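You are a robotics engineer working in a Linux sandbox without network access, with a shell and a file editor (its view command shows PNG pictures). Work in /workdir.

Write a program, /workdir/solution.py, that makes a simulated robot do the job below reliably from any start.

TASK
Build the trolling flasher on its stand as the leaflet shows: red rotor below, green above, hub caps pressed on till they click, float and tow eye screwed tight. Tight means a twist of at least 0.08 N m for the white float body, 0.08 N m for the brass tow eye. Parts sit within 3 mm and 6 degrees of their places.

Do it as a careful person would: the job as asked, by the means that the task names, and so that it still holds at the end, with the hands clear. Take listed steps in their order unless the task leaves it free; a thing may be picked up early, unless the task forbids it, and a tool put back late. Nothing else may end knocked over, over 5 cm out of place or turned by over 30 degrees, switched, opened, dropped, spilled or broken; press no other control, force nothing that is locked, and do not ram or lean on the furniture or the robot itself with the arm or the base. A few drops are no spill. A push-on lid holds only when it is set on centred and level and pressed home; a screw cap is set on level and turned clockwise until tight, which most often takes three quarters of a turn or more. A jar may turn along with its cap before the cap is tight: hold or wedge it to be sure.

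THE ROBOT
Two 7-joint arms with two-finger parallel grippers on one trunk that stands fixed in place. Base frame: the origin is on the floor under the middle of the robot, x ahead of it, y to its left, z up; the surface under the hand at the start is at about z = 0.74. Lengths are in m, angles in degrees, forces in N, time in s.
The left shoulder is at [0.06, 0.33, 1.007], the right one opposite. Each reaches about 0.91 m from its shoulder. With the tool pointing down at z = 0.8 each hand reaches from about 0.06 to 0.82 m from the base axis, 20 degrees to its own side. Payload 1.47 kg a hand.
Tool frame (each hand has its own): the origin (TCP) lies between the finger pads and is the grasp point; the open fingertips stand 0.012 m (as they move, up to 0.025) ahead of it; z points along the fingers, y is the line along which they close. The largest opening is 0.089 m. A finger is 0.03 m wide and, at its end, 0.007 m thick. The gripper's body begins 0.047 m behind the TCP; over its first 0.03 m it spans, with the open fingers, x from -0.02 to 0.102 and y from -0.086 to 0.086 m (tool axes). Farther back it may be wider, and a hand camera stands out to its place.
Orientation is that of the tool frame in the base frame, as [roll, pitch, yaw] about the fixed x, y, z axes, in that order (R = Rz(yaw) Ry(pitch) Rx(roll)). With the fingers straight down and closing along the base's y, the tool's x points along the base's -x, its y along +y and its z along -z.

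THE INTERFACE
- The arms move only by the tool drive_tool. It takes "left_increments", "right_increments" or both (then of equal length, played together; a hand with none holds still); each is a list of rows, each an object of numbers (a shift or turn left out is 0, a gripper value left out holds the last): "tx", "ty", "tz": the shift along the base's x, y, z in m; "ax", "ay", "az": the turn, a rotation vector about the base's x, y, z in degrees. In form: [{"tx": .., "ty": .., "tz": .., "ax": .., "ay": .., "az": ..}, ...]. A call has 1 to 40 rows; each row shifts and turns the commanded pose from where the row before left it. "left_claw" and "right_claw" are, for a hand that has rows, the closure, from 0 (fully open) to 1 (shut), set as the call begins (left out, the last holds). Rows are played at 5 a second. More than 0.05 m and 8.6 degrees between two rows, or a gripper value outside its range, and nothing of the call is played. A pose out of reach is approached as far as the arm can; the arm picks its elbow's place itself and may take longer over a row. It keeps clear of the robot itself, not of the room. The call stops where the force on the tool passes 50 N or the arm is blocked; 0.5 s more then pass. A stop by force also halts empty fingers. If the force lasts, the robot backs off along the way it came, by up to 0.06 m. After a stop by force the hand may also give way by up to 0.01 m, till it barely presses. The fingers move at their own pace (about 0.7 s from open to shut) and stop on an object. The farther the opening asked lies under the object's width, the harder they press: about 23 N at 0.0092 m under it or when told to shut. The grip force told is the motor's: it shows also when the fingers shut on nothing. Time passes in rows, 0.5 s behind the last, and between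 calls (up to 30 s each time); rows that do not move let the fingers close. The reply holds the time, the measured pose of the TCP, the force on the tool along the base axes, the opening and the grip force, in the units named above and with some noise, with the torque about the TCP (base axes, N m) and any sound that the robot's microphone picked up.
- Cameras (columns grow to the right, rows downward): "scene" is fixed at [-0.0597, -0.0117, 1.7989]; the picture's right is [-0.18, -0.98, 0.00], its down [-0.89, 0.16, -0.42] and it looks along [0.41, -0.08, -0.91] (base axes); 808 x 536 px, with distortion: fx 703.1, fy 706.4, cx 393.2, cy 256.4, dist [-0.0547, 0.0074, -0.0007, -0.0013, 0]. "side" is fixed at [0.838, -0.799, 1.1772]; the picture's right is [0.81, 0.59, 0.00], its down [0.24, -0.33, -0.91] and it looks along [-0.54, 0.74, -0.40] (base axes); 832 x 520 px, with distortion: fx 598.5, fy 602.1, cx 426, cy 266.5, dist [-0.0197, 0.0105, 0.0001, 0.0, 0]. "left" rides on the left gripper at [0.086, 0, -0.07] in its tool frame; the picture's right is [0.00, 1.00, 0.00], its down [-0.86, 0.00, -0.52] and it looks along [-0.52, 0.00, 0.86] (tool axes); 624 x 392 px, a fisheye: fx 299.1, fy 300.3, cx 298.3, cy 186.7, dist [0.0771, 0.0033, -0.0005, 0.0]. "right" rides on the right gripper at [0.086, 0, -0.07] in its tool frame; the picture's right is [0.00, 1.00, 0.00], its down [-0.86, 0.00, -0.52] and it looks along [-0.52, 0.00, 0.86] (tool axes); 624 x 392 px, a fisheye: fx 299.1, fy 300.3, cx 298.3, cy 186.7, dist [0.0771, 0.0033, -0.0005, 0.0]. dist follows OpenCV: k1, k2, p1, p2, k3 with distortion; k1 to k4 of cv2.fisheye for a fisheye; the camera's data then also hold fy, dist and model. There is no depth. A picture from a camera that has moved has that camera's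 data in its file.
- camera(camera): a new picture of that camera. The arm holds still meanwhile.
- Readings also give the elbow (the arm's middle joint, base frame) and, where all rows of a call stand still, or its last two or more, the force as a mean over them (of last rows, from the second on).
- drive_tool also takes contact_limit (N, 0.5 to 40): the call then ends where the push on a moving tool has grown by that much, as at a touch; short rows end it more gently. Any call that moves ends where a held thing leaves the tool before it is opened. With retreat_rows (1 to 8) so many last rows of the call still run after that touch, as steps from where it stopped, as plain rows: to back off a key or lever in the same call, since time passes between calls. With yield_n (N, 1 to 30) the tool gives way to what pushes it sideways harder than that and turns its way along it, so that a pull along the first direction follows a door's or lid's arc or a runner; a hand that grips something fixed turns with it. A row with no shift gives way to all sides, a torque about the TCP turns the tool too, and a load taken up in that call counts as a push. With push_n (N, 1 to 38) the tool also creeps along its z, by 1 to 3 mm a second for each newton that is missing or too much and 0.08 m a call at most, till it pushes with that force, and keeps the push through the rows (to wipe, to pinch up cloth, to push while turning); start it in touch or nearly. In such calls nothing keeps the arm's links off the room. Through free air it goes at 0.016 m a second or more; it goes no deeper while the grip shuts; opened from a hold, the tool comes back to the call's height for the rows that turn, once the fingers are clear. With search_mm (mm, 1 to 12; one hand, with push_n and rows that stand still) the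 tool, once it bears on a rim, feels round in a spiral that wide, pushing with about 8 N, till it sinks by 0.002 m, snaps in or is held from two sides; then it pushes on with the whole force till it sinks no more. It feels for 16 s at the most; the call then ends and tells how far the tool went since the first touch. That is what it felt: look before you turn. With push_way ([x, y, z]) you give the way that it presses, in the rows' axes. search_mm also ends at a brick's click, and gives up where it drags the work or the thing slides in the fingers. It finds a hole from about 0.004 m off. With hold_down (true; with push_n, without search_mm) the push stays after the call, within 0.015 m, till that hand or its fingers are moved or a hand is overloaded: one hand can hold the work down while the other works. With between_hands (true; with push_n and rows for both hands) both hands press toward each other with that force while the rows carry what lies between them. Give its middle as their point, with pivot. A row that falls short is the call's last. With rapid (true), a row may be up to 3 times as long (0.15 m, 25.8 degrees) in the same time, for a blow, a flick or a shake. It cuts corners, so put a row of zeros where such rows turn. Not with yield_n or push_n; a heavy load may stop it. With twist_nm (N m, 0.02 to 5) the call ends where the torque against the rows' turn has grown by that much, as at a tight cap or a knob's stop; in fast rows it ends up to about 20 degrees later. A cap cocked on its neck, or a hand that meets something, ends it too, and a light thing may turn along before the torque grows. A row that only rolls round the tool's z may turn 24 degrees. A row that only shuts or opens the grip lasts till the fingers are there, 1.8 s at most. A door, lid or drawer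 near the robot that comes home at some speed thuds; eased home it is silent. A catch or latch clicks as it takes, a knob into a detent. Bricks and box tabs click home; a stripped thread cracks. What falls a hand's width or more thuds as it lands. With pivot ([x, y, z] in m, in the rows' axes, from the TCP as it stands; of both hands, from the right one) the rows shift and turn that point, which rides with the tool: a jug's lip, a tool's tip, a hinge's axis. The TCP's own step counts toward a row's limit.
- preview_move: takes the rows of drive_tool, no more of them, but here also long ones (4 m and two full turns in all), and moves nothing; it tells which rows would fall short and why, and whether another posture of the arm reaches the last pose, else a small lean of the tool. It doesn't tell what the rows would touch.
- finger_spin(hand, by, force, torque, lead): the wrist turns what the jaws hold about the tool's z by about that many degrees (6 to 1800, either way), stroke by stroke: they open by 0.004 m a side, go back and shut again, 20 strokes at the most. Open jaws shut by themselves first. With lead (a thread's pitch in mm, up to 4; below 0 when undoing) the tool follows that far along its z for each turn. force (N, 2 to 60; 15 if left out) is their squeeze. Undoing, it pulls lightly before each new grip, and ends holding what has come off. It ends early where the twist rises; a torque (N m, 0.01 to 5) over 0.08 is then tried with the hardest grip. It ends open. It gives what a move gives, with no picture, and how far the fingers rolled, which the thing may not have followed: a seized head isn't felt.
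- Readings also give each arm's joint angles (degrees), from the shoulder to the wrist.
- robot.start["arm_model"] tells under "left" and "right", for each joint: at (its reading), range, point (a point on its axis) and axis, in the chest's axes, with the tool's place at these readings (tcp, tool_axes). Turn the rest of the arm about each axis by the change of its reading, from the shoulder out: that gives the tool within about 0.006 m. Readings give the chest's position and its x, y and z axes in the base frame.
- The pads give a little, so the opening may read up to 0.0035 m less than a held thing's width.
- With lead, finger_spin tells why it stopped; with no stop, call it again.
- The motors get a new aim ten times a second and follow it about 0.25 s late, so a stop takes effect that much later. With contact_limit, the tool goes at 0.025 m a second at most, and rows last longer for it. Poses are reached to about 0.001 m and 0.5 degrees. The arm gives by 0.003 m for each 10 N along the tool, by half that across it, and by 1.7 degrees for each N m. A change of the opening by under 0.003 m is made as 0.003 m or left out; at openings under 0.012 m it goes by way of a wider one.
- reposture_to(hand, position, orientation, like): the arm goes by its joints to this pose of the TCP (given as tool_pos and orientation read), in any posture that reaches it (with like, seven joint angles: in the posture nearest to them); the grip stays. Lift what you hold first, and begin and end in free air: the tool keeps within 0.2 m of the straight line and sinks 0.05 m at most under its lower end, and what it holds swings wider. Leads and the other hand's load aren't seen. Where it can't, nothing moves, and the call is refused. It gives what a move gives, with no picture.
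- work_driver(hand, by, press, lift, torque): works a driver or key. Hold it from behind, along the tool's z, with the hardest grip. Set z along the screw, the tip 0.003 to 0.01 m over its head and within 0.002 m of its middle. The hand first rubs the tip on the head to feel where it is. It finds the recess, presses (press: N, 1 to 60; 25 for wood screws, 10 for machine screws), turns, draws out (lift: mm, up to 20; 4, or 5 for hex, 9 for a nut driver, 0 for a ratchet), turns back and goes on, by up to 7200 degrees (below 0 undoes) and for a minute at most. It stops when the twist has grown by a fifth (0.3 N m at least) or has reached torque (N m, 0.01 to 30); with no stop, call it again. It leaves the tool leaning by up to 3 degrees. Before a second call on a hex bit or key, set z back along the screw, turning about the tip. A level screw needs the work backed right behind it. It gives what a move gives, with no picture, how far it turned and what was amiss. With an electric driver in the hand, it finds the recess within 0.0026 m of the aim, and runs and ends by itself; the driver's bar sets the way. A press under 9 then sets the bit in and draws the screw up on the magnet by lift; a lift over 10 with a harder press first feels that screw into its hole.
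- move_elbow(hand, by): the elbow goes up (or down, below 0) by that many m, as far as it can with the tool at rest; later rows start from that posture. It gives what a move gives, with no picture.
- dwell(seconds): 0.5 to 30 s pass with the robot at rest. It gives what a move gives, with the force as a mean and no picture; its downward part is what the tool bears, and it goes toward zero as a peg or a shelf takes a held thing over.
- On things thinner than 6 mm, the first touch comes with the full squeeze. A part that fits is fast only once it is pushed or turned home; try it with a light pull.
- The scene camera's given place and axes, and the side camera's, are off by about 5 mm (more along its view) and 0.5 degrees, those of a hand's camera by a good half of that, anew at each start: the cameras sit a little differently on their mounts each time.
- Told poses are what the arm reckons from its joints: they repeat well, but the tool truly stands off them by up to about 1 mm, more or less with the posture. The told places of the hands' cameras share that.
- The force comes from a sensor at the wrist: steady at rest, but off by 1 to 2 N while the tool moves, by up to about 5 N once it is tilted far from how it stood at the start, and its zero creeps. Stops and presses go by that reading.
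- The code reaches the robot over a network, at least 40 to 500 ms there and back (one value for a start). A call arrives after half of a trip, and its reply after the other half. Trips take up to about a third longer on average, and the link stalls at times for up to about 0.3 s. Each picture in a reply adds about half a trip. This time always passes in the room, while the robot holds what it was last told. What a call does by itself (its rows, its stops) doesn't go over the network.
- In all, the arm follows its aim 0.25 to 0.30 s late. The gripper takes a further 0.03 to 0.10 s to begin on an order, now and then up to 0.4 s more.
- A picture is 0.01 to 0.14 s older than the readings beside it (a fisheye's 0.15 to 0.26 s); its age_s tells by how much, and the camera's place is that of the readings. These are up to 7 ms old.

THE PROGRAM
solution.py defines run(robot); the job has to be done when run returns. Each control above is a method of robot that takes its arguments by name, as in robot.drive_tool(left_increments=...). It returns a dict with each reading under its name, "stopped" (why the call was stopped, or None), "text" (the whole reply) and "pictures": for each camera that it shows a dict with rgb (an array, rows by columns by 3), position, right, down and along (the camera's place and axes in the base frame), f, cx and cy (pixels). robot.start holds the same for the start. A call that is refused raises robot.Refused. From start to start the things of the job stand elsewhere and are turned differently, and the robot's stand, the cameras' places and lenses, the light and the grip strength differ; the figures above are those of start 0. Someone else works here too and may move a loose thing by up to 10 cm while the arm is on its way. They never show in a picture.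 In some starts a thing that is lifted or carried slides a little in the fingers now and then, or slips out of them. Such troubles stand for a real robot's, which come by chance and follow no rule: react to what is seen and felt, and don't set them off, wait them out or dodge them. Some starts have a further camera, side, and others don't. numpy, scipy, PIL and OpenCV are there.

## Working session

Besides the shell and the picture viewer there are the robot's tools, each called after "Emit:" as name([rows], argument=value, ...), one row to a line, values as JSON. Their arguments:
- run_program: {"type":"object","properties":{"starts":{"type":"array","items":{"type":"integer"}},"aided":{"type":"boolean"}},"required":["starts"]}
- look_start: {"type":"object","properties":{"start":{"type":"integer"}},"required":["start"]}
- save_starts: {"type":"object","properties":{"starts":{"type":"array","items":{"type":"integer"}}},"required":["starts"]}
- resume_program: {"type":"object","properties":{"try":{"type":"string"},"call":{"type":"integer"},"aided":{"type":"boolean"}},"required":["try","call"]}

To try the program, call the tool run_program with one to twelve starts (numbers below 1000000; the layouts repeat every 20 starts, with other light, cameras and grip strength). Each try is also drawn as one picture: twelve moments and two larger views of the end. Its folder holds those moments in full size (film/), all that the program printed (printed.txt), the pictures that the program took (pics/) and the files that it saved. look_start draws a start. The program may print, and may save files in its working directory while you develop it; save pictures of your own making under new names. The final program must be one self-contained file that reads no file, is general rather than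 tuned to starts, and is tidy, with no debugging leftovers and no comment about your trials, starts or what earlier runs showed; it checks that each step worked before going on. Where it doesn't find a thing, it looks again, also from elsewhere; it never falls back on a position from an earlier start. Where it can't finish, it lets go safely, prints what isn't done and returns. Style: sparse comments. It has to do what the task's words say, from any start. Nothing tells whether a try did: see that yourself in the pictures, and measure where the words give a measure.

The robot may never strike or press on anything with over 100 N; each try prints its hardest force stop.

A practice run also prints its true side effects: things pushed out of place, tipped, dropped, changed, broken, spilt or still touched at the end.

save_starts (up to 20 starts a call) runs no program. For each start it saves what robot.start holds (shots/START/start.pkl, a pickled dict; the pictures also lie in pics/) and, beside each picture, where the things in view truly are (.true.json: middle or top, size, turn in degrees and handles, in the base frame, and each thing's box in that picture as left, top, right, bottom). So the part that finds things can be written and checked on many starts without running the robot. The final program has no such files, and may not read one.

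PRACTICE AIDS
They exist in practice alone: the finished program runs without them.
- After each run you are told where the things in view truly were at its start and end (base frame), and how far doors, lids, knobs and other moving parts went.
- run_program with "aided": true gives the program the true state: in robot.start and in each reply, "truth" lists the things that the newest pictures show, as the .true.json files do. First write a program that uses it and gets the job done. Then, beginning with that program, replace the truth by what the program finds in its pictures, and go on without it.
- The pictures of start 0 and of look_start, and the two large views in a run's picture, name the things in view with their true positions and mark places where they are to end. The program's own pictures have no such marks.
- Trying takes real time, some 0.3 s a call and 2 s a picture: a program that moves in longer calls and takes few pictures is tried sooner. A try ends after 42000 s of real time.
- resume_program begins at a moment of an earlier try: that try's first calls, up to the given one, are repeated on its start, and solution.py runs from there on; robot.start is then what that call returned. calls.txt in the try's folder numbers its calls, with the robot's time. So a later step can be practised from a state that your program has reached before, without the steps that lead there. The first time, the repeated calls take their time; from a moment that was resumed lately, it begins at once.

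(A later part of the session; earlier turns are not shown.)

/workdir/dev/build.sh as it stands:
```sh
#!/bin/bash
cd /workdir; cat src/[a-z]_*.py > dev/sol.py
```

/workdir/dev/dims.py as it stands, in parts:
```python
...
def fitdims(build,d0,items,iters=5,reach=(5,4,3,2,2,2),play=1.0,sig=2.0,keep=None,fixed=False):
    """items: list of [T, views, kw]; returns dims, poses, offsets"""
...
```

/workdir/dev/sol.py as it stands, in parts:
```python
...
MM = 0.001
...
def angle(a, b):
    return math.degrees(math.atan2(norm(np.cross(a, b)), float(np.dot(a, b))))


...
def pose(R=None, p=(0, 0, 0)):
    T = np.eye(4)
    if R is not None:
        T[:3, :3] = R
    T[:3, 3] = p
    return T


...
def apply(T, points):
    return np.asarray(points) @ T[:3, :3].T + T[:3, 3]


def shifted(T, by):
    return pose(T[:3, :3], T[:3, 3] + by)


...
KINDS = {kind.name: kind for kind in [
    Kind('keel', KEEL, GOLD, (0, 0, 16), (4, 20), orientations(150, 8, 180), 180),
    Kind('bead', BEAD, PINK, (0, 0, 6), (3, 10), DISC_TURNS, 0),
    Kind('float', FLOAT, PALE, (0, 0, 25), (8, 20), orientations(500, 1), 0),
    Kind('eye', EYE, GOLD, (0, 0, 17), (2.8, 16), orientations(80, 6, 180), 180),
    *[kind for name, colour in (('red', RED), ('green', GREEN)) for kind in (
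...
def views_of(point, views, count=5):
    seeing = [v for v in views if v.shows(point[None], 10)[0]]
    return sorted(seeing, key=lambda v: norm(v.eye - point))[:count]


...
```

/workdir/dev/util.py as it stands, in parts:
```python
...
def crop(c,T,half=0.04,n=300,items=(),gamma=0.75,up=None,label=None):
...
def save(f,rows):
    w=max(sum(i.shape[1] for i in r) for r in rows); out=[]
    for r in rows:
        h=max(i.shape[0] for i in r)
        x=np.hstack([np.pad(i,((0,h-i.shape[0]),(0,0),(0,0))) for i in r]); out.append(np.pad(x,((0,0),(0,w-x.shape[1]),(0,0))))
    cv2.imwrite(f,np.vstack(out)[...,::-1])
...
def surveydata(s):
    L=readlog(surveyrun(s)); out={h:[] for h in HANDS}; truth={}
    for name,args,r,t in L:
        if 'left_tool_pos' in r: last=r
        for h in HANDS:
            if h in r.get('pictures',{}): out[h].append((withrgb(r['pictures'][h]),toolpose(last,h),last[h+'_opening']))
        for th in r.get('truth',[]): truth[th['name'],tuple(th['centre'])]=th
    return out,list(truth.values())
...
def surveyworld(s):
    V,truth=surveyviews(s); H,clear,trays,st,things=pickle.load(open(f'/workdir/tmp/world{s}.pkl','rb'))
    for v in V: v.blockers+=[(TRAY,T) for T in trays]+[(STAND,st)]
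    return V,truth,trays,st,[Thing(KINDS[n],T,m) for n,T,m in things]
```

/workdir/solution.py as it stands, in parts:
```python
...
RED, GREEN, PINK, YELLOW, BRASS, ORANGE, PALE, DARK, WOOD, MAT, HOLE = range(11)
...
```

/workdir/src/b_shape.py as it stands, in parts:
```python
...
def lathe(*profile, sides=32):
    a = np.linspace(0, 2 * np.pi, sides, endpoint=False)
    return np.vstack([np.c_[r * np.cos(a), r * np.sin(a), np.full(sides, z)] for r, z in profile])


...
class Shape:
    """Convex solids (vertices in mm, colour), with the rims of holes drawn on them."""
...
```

View /workdir/start0/pics/000_side.png

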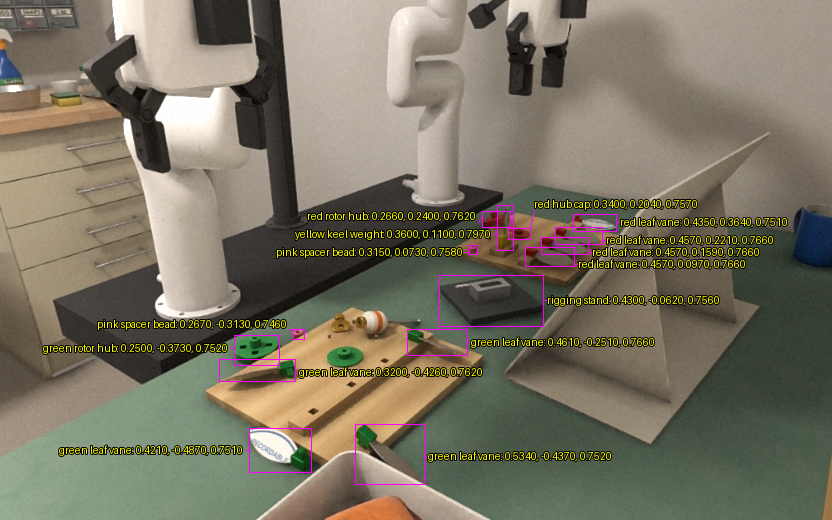

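View /workdir/tmp/leaf.png

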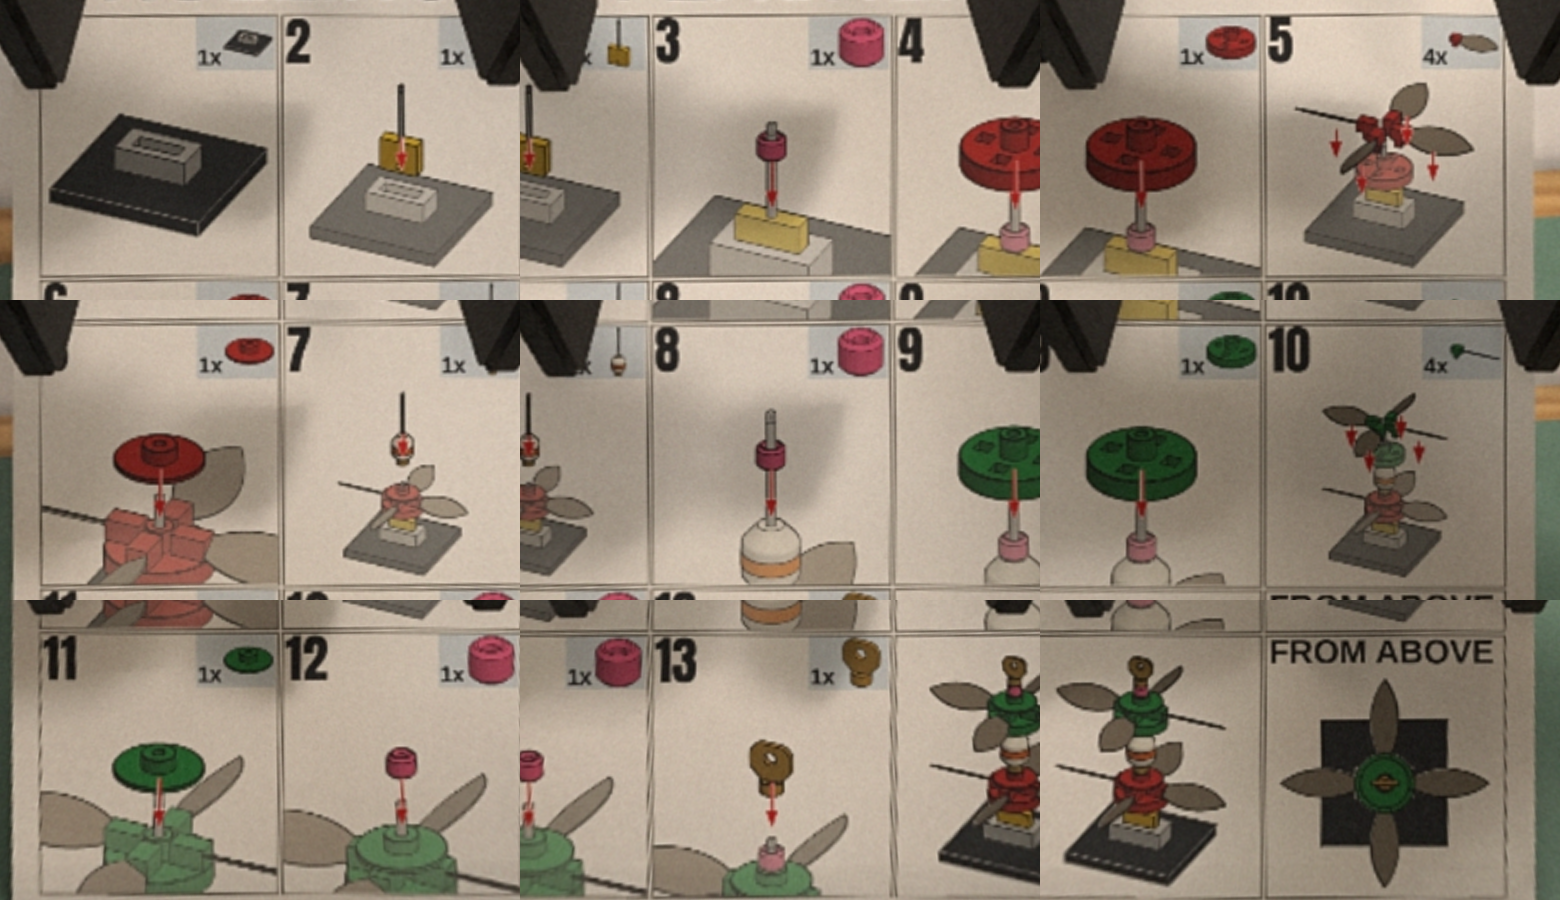

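```bash
cd /workdir && cat tmp/d2.py tmp/d3.py tmp/v4.py; cat tmp/o1 | head -70
```

```text
import sys; sys.path.insert(0,'dev')
from util import *
rows=[]
for s,name,c in ((0,'red vane',[0.457,0.159,0.766]),(0,'red cap',[0.34,0.204,0.757]),(0,'bead',[0.315,0.073,0.758]),(4,'green hub',[0.437,-0.339,0.764])):
    V,truth,trays,st,things=surveyworld(s); k=KINDS[name]; t=[t for t in truth if t['centre']==c][0]
    x=min([x for x in things if x.kind is k],key=lambda x:norm(apply(x.T,k.shape.middle)-c)); near=views_of(x.core,V)
    R=turn(Z*t['yaw']); T0=pose(R,c-R@k.shape.middle); row=[]
    for T in (T0,x.T):
        T,off=refine(k.shape,T,near,(2.5,2,2),(5,5,5,20,20,20),play=0.7); print(name,np.array(judge(k.shape,T,near,off)),round(angle(T[:3,2],Z)),rough_merit(k,T[None,:3,:3],apply(T,k.core)[None],near))
        row+=[crop(v,apply(T,k.core),0.03 if name!='bead' else 0.014,255,[(k.shape,shifted(T,o))]) for v,o in list(zip(near,off))[:3]]
    rows.append(row); print([(round(v),round(angle(T[:3,2],Z))) for v,T in guesses(k,x.core,near)])
save('tmp/a.png',rows)
import sys; sys.path.insert(0,'dev')
from dims import *
I=[[],[]]; items=[]; sitems=[]
xs,ys=np.meshgrid(np.arange(130,-130,-1/2.7),np.arange(140,-140,-1/2.7),indexing='ij')
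for s in range(20):
    V,truth,trays,st,things=surveyworld(s)
    for v in V: v.blockers=v.blockers[:2]
    for k,T in enumerate(trays):
        P=apply(T,np.stack([xs,ys,np.full_like(xs,12)],-1)*MM); v=min(V,key=lambda v:norm(v.eye-apply(T,[-0.03,0,0])))
        I[k].append(cv2.remap(v.rgb,*np.moveaxis(v.project(P).astype(np.float32),-1,0),cv2.INTER_CUBIC))
    if s%2==0:
        items.append([trays[0],views_of(apply(trays[0],[-0.03,-0.08,0.02]),V,4),{}]); sitems.append([st,views_of(st[:3,3],V,5),{}])
ims=[np.median(x,0).astype(np.uint8) for x in I]
for im in ims:
    for x in range(-120,121,20):
        for y in range(-120,121,20): cv2.circle(im,(int((140-y)*2.7),int((130-x)*2.7)),2 if x==0 or y==0 else 1,(0,0,255),-1)
def tray(a,b,h,r0,r1,ry,rz,hx,hy,hw,hl,hz): return Shape([(box((-a,a),(-b,b),(0,h)),WOOD),(box((r0,r1),(-ry,ry),(h,rz)),WOOD),(box((hx-hw,hx+hw),(hy-hl,hy+hl),(h,hz)),WOOD)],spacing=4)
r=fitdims(tray,dict(a=117.5,b=132.5,h=12,r0=18.5,r1=43,ry=122.7,rz=24,hx=-30,hy=-80,hw=15,hl=27,hz=26),items,iters=4,play=0.5); print(np.mean([x[1][2,3] for x in r]))
def stand(a,h,bx,by,bz,sx,sy): return Shape([(box((-a,a),(-a,a),(0,h)),GREY),(box((-bx,bx),(-by,by),(h,bz)),PALE)],[(oblong((-sx,sx),(-sy,sy),bz),Z)],spacing=3)
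r2=fitdims(stand,dict(a=60,h=14,bx=28,by=15,bz=33,sx=18.5,sy=6.5),sitems,iters=4,play=0.5); print(np.mean([x[1][2,3] for x in r2]))
sh,T,V,off=r[1]; sh2,T2,V2,off2=r2[1]
save('tmp/a.png',[ims,[crop(v,apply(T,[-0.03,-0.08,0.02]),0.045,250,[(sh,shifted(T,o))]) for v,o in list(zip(V,off))[:3]]+[crop(v,apply(T2,[0,0,0.02]),0.08,250,[(sh2,shifted(T2,o))],0.5) for v,o in list(zip(V2,off2))[:3]]])
import sys; sys.path.insert(0,'dev')
from dims import *
ba=pickle.load(open('tmp/ba003.pkl','rb'))
R=[load(f) for f in sorted(glob.glob('runs/003_start0/pics/*right.png'))][1:]
L=[load(f) for f in sorted(glob.glob('runs/003_start0/pics/*left.png'))][1:]
for h,V in (('right',R),('left',L)):
    for v in V: v.T=v.T0@pose(turn(ba[h][3:]),ba[h][:3]*MM)
def at(shape,c,Rm): return pose(Rm,np.array(c)-Rm@shape.middle)
def hub(r,h,rb,hb,r0,r1,w,ri):
    holes = [(oblong((r0, r1), (-w, w), h) @ turn(Z * 90 * k).T, Z) for k in range(4)]
    return Shape([(lathe((r, 0), (r, h), sides=64), GREEN), (lathe((rb, h), (rb, hb)), GREEN)], holes + [(lathe((ri, hb), sides=16), Z)])
res=fitdims(hub,dict(r=28,h=12,rb=7.5,hb=24,r0=13.7,r1=22.3,w=4.3,ri=2.9),[[at(hub_shape(GREEN),[0.25,-0.373,0.752],turn(Z*136)),R[15:20],{}]])
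xs=np.array([11, 16, 23, 31, 40, 49, 58, 67, 75.])
def vane(x0,x1,wy,h,pw,px,pl,zc,pitch,tip,w0,w1,w2,w3,w4,w5,w6,w7,w8,colour):
    x=np.r_[xs,tip]; w=np.array([w0,w1,w2,w3,w4,w5,w6,w7,w8,0.2])
    leaf = np.vstack([np.c_[x, side * w, np.full(len(x), z)] for side in (-1, 1) for z in (-0.3, 0.3)])
    leaf = leaf @ turn(X * (pitch if colour == RED else -pitch)).T + [0, 0, zc]
    peg = np.vstack([box((-px, px), (-pw, pw), (-pl+1.5, 0)), oblong((-px+1, px-1), (-pw+1, pw-1), -pl)])
    return Shape([(box((x0, x1), (-wy, wy), (0, h)), colour), (peg, colour), (leaf, PALE)])
g=vane_shape(GREEN); r=vane_shape(RED)
items=[[at(g,[0.421,-0.487,0.751],turn(Z*180)@turn(X*175)),R[20:25],dict(colour=GREEN)],[at(r,[0.435,0.364,0.751],turn(Z*10)@turn(X*180)),L[5:8],dict(colour=RED)],
  [at(g,[0.32,-0.426,0.762],turn(Z*-116)@turn(X*74)),R[10:15],dict(colour=GREEN)],[at(r,[0.457,0.221,0.766],np.eye(3)),L[10:15],dict(colour=RED)]]
for it in items: it[0]=refine(vane_shape(it[2]['colour']),it[0],it[1],(14,12,10,8,6,4,3,2),play=1)[0]; print(it[0][:3,3]/MM,Rotation.from_matrix(it[0][:3,:3]).as_euler('xyz',degrees=True))
d=dict(x0=-6,x1=12,wy=5.5,h=12,pw=4,px=4,pl=10,zc=6,pitch=30,tip=83); d.update({f'w{k}':w for k,w in enumerate([4.5, 8.5, 12, 14.5, 15.5, 15, 13, 9.7, 5.4])})
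res=fitdims(vane,d,items)
save('tmp/a.png',show(res[:3],0.048)+[[crop(v,T[:3,3],0.02,320,[(sh,shifted(T,o))]) for v,o in zip(V,off)] for sh,T,V,off in res[2:3]])
def stand(a,h,x,y,t,sx,sy):
    return Shape([(box((-a, a), (-a, a), (0, h)), DARK), (box((-x, x), (-y, y), (h, t)), PALE)],[(oblong((-sx, sx), (-sy, sy), t), Z)], spacing=1.5)
fitdims(stand,dict(a=60,h=12,x=27,y=14,t=33,sx=18.5,sy=6.5),[[at(STAND,[0.43,-0.062,0.7565],turn(Z*-123)),L[15:20],{}]])
def keel(x,y,r,t):
    return Shape([(box((-x, x), (-y, y), (12, 30)), YELLOW), (lathe((r, 30), (r, t-1), (r-0.8, t), sides=16), PALE)])
fitdims(keel,dict(x=18,y=6,r=2.5,t=87),[[at(KEEL,[0.36,0.11,0.7975],turn(Z*90)),L[20:25],{}]],keep=lambda l:l.points[:,2]>0.0125)
6 trays [(0, np.float64(0.83)), (0, np.float64(0.8))] stand -0.0 0.67 2.0s 8.4s {}
   BAD keel [0.36, 0.21, 0.797] [ 5.72 -4.56 -0.74] 16 0 -3 282
   BAD bead [0.461, 0.18, 0.758] [ 0.44 -2.14  4.07] 162 0 0 158
   BAD bead [0.32, -0.14, 0.758] [-0.21 -2.09  0.37] 13 0 0 206
   BAD red vane [0.442, 0.441, 0.75] [-1.7  -6.63  2.08] 108 74 1 1327
   BAD red vane [0.456, 0.321, 0.766] [1.18 0.14 6.81] 179 0 0 1279
   BAD red vane [0.456, 0.259, 0.766] [ 1.39 -0.19  6.99] 180 0 0 1205
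   BAD red vane [0.378, 0.142, 0.75] [-4.4  -6.85  1.23] 106 75 1 1047
   BAD red cap [0.34, 0.304, 0.757] [ 0.02 -0.21 -8.21] 179 0 0 1944
7 trays [(0, np.float64(0.83)), (0, np.float64(0.8))] stand 0.2 0.53 1.9s 9.1s {}
   BAD bead [0.463, 0.407, 0.746] [ 1.19  1.31 -1.14] 6 0 0 323
   BAD bead [0.31, -0.205, 0.758] [ 1.74 -0.51  2.18] 153 0 0 166
   BAD red vane [0.289, 0.425, 0.75] [-6.89  0.94  0.95] 108 74 -1 699
   BAD red vane [0.456, 0.271, 0.766] [1.26 0.88 7.25] 180 0 0 1133
   BAD red vane [0.457, 0.209, 0.766] [0.34 0.86 7.4 ] 179 0 0 1084
   BAD red vane [0.342, 0.133, 0.759] [-6.01  0.74  4.8 ] 124 55 0 903
   BAD green hub [0.292, -0.415, 0.764] [2.83 0.55 2.04] 0 0 1 2855
   BAD red cap [0.34, 0.254, 0.757] [ 0.23  1.03 -8.83] 177 0 0 1665
8 trays [(0, np.float64(0.72)), (0, np.float64(0.71))] stand -0.6 0.51 1.9s 9.1s {}
   BAD keel [0.46, 0.31, 0.797] [2.59 1.49 1.39] 8 0 0 359
   BAD bead [0.496, 0.36, 0.758] [ 2.24  0.81 -1.04] 11 0 0 210
   BAD bead [0.412, 0.186, 0.746] [ 0.18  0.59 -0.76] 169 0 0 287
   BAD bead [0.344, -0.058, 0.746] [ 0.03 -0.17  1.63] 172 180 0 289
   BAD red vane [0.556, 0.421, 0.766] [2.14 0.37 6.96] 179 0 0 1099
   BAD red vane [0.54, 0.304, 0.771] [-1.02 -6.6   3.3 ] 111 69 -1 940
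   BAD red cap [0.44, 0.404, 0.757] [ 0.93  0.87 -9.36] 178 0 0 1888
9 trays [(0, np.float64(0.79)), (0, np.float64(0.72))] stand -0.0 0.54 1.9s 9.0s {}
   BAD bead [0.46, 0.146, 0.746] [-0.5 -0.3 -1.6] 9 0 0 274
   BAD bead [0.464, -0.129, 0.758] [-1.52 -2.52 -1.66] 23 0 0 181
   BAD red vane [0.606, 0.371, 0.766] [0.81 0.66 6.2 ] 180 0 0 1242
   BAD red vane [0.606, 0.247, 0.766] [1.1  0.78 6.95] 180 0 0 1106
   BAD green hub [0.446, -0.323, 0.764] [ -2.61  -8.24 -16.18] 177 0 -3 2289
   BAD red cap [0.49, 0.354, 0.757] [-0.37  0.39 -8.42] 179 0 0 1931
10 trays [(-6, np.float64(0.81)), (0, np.float64(0.77))] stand -0.3 0.67 1.9s 9.4s {'green vane': 2}
   BAD bead [0.29, 0.252, 0.758] [-0.45  0.93  0.67] 31 0 0 189
   BAD bead [0.336, 0.195, 0.758] [ 0.12  2.05 -0.85] 8 0 0 177
   BAD bead [0.31, -0.155, 0.758] [0.4  2.62 3.15] 14 0 0 153
   BAD red hub [0.385, 0.399, 0.764] [-0.81  1.86 -9.95] 178 0 12 2900
   BAD red vane [0.471, 0.309, 0.766] [-0.12  1.45  6.93] 179 0 0 1135
   BAD red vane [0.465, 0.247, 0.766] [-0.58  1.47  7.13] 179 0 0 1078
   BAD red vane [0.458, 0.185, 0.766] [-0.1   2.04  7.18] 179 0 0 1108
   BAD red cap [0.353, 0.304, 0.757] [-0.32  2.03 -8.74] 179 0 0 1969
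11 trays [(-5, np.float64(0.8)), (0, np.float64(0.72))] stand -0.1 0.54 1.9s 8.4s {}
   BAD bead [0.458, 0.456, 0.758] [ 0.25  0.98 -1.83] 7 0 0 253
   BAD bead [0.391, 0.156, 0.746] [-0.12  0.9  -0.28] 11 0 0 284
   BAD bead [0.329, -0.085, 0.758] [0.1  0.82 0.18] 10 0 0 286
   BAD red vane [0.516, 0.361, 0.766] [0.1  0.67 6.98] 179 0 -1 1194
   BAD red vane [0.511, 0.299, 0.766] [0.25 0.73 7.27] 179 0 0 1114
   BAD red vane [0.506, 0.238, 0.766] [0.54 0.05 6.96] 179 0 0 1133
   BAD red cap [0.398, 0.353, 0.757] [-0.02  1.25 -9.44] 178 0 0 1828
12 trays [(0, np.float64(0.77)), (0, np.float64(0.69))] stand -0.3 0.58 1.8s 9.4s {'red vane': -1}
   BAD bead [0.331, 0.33, 0.758] [-0.37  0.45 -1.19] 12 0 0 273
   BAD bead [0.434, 0.232, 0.758] [ 0.48  0.52 -1.45] 15 0 0 223
   BAD bead [0.435, -0.163, 0.758] [-0.08 -0.53 -1.54] 9 0 0 214
   BAD red vane [0.459, 0.462, 0.762] [ 48.95 -90.68  10.15] 177 74 -55 1242
   BAD red vane [0.506, 0.371, 0.766] [1.95 0.32 6.15] 177 0 -1 1242
   BAD red vane [0.506, 0.309, 0.766] [ 1.73 -0.02  6.25] 179 0 -1 1081
   BAD red vane [0.506, 0.247, 0.766] [ 1.89 -0.29  6.54] 179 0 -1 1092
   BAD red cap [0.39, 0.354, 0.757] [ 0.41  1.18 -9.93] 179 0 0 1998
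```

```bash
cd /workdir && export OMP_NUM_THREADS=1 && ./dev/build.sh && cat dev/e3.py | grep -n "for name\|targets\|\[0\.[0-9]*, " | head; cat tmp/v5.py | head -40
```

```text
34:    repo('left', tilt(180, o + [0.37, 0.30, 0.94], 15), [0, 0, 0, 70, 0, 70, 0])
35:    repo('right', tilt(180, o + [0.37, -0.19, 0.94], 15), [0, 0, 0, 70, 0, 70, 0])
44:        go('turn', left=pointing_down(90, o + [0.37, 0.2, 0.94]), right=pointing_down(270, o + [0.37, -0.3, 0.94]), rest=1, rapid=True, step=0.14, ang=25)
45:        for d in ([0.001, 0, 0], [0.0005, 0, 0], [-0.001, 0, 0], [0, 0.001, 0], [0, -0.0005, 0], [0, 0, -0.02], [0, 0, 0.0005]):
49:        P = np.array([0.38, 0.0, 0.95])
51:        MOUNT = pose(np.array([[0, 1, 0], [-0.856, 0, -0.517], [-0.517, 0, 0.856]]).T, [0.086, 0, -0.07])
import sys; sys.path.insert(0,'dev')
from dims import *
ba=pickle.load(open('tmp/ba003.pkl','rb'))
R=[load(f) for f in sorted(glob.glob('runs/003_start0/pics/*right.png'))][1:]
L=[load(f) for f in sorted(glob.glob('runs/003_start0/pics/*left.png'))][1:]
for h,V in (('right',R),('left',L)):
    for v in V: v.T=v.T0@pose(turn(ba[h][3:]),ba[h][:3]*MM)
def cropray(c,T,half,n,x,y):
    T=np.array(T); a=unit(T-c.eye); r=unit(np.cross(a,Z)); d=np.cross(a,r)
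    return c.eye,unit(T+r*(x/(n-1)*2-1)*half+d*(y/(n-1)*2-1)*half-c.eye)
def tri(o):
    A=sum(np.eye(3)-np.outer(d,d) for e,d in o); return np.linalg.solve(A,sum((np.eye(3)-np.outer(d,d))@e for e,d in o))
C=[0.37,-0.25,0.765]
nut=tri([cropray(R[8],C,.06,320,80,180),cropray(R[9],C,.06,320,148,197)])
tip=tri([cropray(R[8],C,.06,320,220,84),cropray(R[6],C,.06,320,315,267)])
print(nut,tip,norm(tip-nut))
def flo(rn,hn,r1,r2,z2,r3,z3,z4,r5,z5,r6,z6,top):
    return Shape([(lathe((rn, 0), (rn, hn)), BRASS), (lathe((r1, hn), (r2, z2), (r3, z3)), PALE),(lathe((r3,z3),(r3,z4)),ORANGE),(lathe((r3, z4), (r5, z5), (r6, z6)), PALE),
               (lathe((2.5, z6), (2.5, top-1),(1.7,top), sides=16), PALE)],[(lathe((2.7,0),sides=16),-Z)])
T=frame(np.cross(Z,tip-nut),tip-nut,nut)
d=dict(rn=7,hn=8,r1=8,r2=15,z2=16,r3=15.5,z3=21,z4=29,r5=15,z5=34,r6=7,z6=42,top=norm(tip-nut)/MM)
res=fitdims(flo,d,[[T,R[5:10],{}]],iters=6,reach=(7,6,4,3,2,2),sig=3)
rows=show(res,0.055); T=res[0][1]; print(T)
ax=T[:3,2]; row=[]
for k in (1,2):
    v=R[5+k]; u=unit(np.cross(ax,v.eye-T[:3,3])); row.append(ortho(v,T[:3,3]+res[0][3][k],ax,u,(-5,105),(-20,20),7))
rows.append(row)
C=[0.31,-0.267,0.765]
b=tri([cropray(R[4],C,.025,320,218,227),cropray(R[3],C,.025,320,252,182)]); h=tri([cropray(R[0],C,.025,320,203,198),cropray(R[1],C,.025,320,154,221),cropray(R[4],C,.025,320,158,157)])
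print(b,h,norm(b-h))
def eye(rn,hn,t,a0,z0,a1,z1,a2,z2,a3,z3,rh,zh):
    o=[(a0,z0),(a1,z1),(a2,z2),(a3,z3)]
    plate=np.array([[s*a,y,z] for a,z in o for s in (-1,1) for y in (-t,t)])
    ring=lathe((rh,0),sides=16)[:,[0,2,1]]
    return Shape([(lathe((rn,0),(rn,hn)),BRASS),(plate,BRASS)],[(ring+[0,t,zh],Y),(ring+[0,-t,zh],-Y),(lathe((2.7,0),sides=16),-Z)])
ax=unit(h-b-Z*0.003); T=frame(Z-ax*ax[2],ax,b)
res=fitdims(eye,dict(rn=6.5,hn=8,t=3,a0=6,z0=8,a1=13,z1=16,a2=11,z2=26,a3=5,z3=30,rh=3.5,zh=20),[[T,R[0:5],{}]],iters=6,reach=(7,6,4,3,2,2),sig=3)
rows+=show(res,0.022); T=res[0][1]; print(T)
rows.append([ortho(R[k],apply(T,[0,0.003,0])+res[0][3][k],T[:3,0],T[:3,2],(-18,18),(-3,35),9) for k in (0,1,3,4)])
save('tmp/a.png',rows)
```

```bash
cd /workdir && export OMP_NUM_THREADS=1 && cat > tmp/b1.py <<'E'
import sys; sys.path.insert(0,'dev')
from dims import *
items=[];caps=[]
for s in range(0,20):
    V,truth,trays,st,things=surveyworld(s)
    for t in truth:
        if t['name']=='pink spacer bead' and t['tilt']==0:
            c=np.array(t['centre']); near=[v for v in views_of(c,V,4)]
            T=pose(None,c-[0,0,0.006]); T[2,3]=0.752 if c[2]>0.752 else 0.74
            if len(items)<24: items.append([T,near,{}])
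        if t['name']=='red hub cap' and s%2==0:
            c=np.array(t['centre']); T=pose(None,c); T[2,3]=0.752; caps.append([T,views_of(c,V,4),{}])
import dims
old=dims.refine
dims.refine=lambda sh,T,V,r,play:old(sh,T,V,r,(5,5,0.3,0.3,0.3,5),play=play)
def bead(r,h,c,ri): return Shape([(lathe((r-c,0),(r,c),(r,h-c),(r-c,h)),PINK)],[(lathe((ri,h),sides=16),Z)],spacing=1)
r=fitdims(bead,dict(r=7.5,h=12,c=1.2,ri=4),items,iters=5,reach=(3,2.5,2,2,2),play=0.7)
def cap(r,h,rb,hb,ri): return Shape([(lathe((r,0),(r,h),sides=64),RED),(lathe((rb,h),(rb,hb)),RED)],[(lathe((ri,hb),sides=16),Z)],spacing=1.5)
r2=fitdims(cap,dict(r=23.5,h=3,rb=8.7,hb=11,ri=3),caps,iters=5,reach=(3,2.5,2,2,2),play=0.7)
rows=[]
for sh,T,V,off in r[:2]: rows.append([crop(v,apply(T,sh.middle),0.013,190,it) for v,o in list(zip(V,off))[:3] for it in ([],[(sh,shifted(T,o))])])
for sh,T,V,off in r2[:2]: rows.append([crop(v,apply(T,sh.middle),0.03,190,it) for v,o in list(zip(V,off))[:3] for it in ([],[(sh,shifted(T,o))])])
save('tmp/a.png',rows)
E
python tmp/b1.py
```

```text
rms 0.282 r=7.01(0.24) h=8.45(0.10) c=-0.42(0.24) ri=4.00(2.00)
rms 0.198 r=23.47(0.03) h=0.23(0.07) rb=8.62(0.02) hb=9.48(0.09) ri=2.29(0.04)
```

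View /workdir/tmp/a.png

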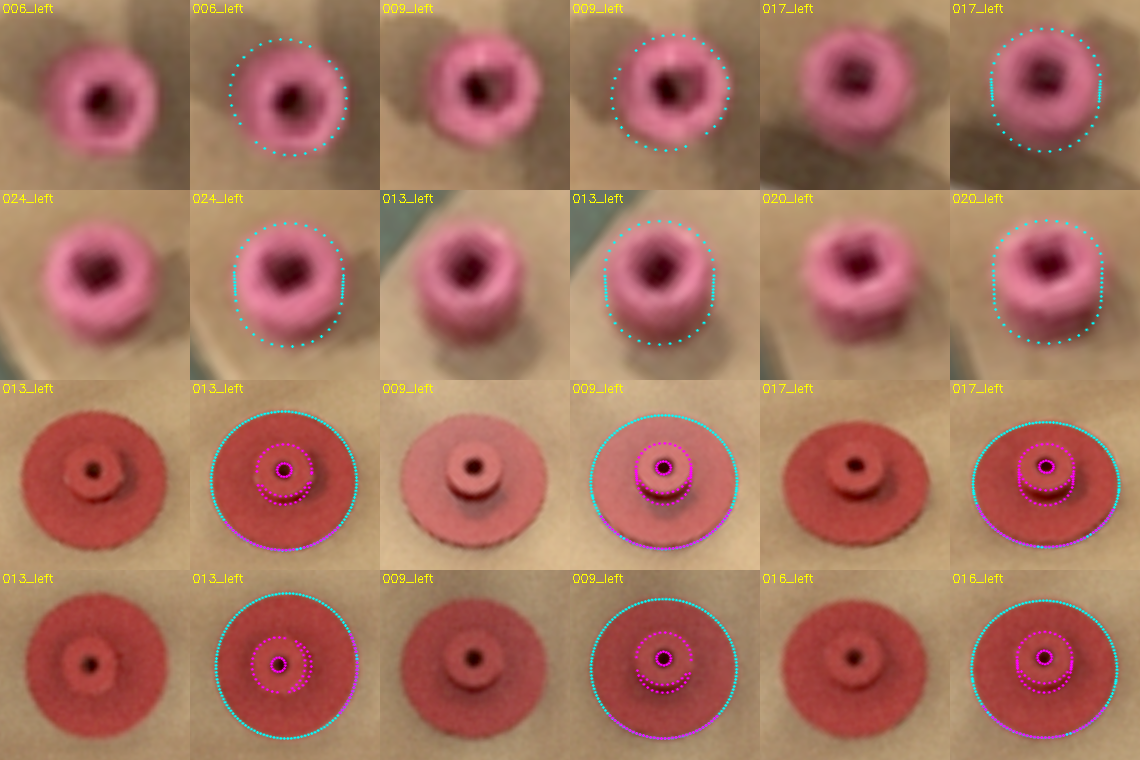

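```bash
cd /workdir && export OMP_NUM_THREADS=1 && cat > tmp/b2.py <<'E'
import sys; sys.path.insert(0,'dev')
from util import *
for n,k in KINDS.items():
    if n.startswith('green'): continue
    sh=k.shape
    vol=np.array([ConvexHull(v).volume for v,_ in sh.solids]); com=vol@np.array([v.mean(0) for v,_ in sh.solids])/vol.sum()
    H=ConvexHull(sh.vertices); eq=H.equations; h=-(eq[:,:3]@com+eq[:,3]); foot=com+eq[:,:3]*h[:,None]
    ok=(foot@eq[:,:3].T+eq[:,3]).max(1)<2e-5
    out=[]
    for e,hh in zip(eq[ok],h[ok]):
        u=-e[:3]
        if not any(angle(u,o)<8 or (k.spin<=90 and abs(angle(u,Z)-angle(o,Z))<5) for o in out): out.append(u)
    print(n,com/MM,[(round(angle(u,Z)),u.round(2).tolist()) for u in out])
import collections
C=collections.defaultdict(collections.Counter); S={}
for s in range(20):
    for t in surveydata(s)[1]:
        C[t['name']][t['tilt']]+=1
        if t['tilt']==0: S[t['name']]=t['size']
for n in C: print(n,S.get(n),sorted(C[n].items()))
E
python tmp/b2.py
```

```text
keel [-0.   -0.   19.68] [(0, [0.0, 0.0, 1.0]), (90, [-1.0, -0.0, -0.0]), (90, [0.0, -1.0, -0.0]), (90, [-0.0, 1.0, 0.0]), (90, [1.0, 0.0, 0.0]), (180, [0.0, 0.0, -1.0])]
bead [-0. -0.  6.] [(90, [-1.0, 0.1, -0.0]), (0, [-0.0, -0.0, 1.0]), (180, [0.0, -0.0, -1.0])]
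float [-0.   -0.   27.38] [(90, [-0.96, 0.29, 0.0]), (0, [0.0, -0.0, 1.0]), (180, [0.0, -0.0, -1.0])]
eye [-0.    0.   13.56] [(68, [0.93, 0.0, 0.37]), (68, [-0.93, -0.0, 0.37]), (103, [-0.0, -0.97, -0.22]), (103, [-0.0, 0.97, -0.22]), (97, [0.99, 0.0, -0.12]), (141, [0.62, 0.0, -0.78]), (97, [-0.99, 0.0, -0.12]), (180, [-0.0, -0.0, -1.0]), (141, [-0.62, 0.0, -0.78]), (0, [-0.0, -0.0, 1.0])]
red hub [ 0.   -0.    6.61] [(149, [0.08, -0.52, -0.85]), (90, [0.05, 1.0, -0.0]), (0, [-0.0, -0.0, 1.0]), (180, [-0.0, 0.0, -1.0])]
red cap [-0.   -0.    2.76] [(180, [0.0, -0.0, -1.0]), (0, [-0.0, -0.0, 1.0])]
red vane [16.53 -0.    3.92] [(66, [-0.0, -0.92, 0.4]), (74, [0.07, -0.96, 0.28]), (90, [0.17, 0.99, 0.0]), (172, [0.0, 0.13, -0.99]), (121, [0.0, 0.86, -0.51]), (139, [-0.1, 0.65, -0.76]), (130, [-0.07, 0.77, -0.64]), (30, [-0.04, 0.5, 0.87]), (9, [-0.16, -0.03, 0.99]), (90, [1.0, 0.0, 0.0]), (69, [0.93, -0.0, 0.36])]
rigging stand [0.12, 0.12, 0.033] [(0, 20)]
yellow keel weight [0.036, 0.012, 0.087] [(0, 17), (79, 1), (90, 2)]
pink spacer bead [0.015, 0.015, 0.012] [(0, 56), (90, 2), (180, 2)]
red rotor hub [0.056, 0.056, 0.024] [(0, 11), (13, 1), (14, 1), (16, 1), (17, 1), (19, 2), (21, 1), (22, 1), (25, 1)]
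red leaf vane [0.089, 0.027, 0.024] [(0, 45), (9, 2), (10, 1), (19, 1), (20, 5), (28, 1), (55, 1), (69, 1), (74, 17), (75, 1), (76, 1), (84, 1), (90, 2), (174, 1)]
green rotor hub [0.056, 0.056, 0.024] [(0, 12), (13, 1), (14, 2), (15, 1), (17, 1), (20, 1), (22, 1), (25, 1)]
green leaf vane [0.089, 0.027, 0.024] [(0, 39), (9, 1), (10, 1), (20, 7), (29, 1), (34, 1), (41, 1), (42, 2), (43, 1), (47, 1), (69, 1), (74, 14), (75, 1), (77, 1), (83, 1), (85, 1), (90, 3), (97, 1), (119, 1), (175, 1)]
red hub cap [0.047, 0.047, 0.011] [(0, 20)]
```

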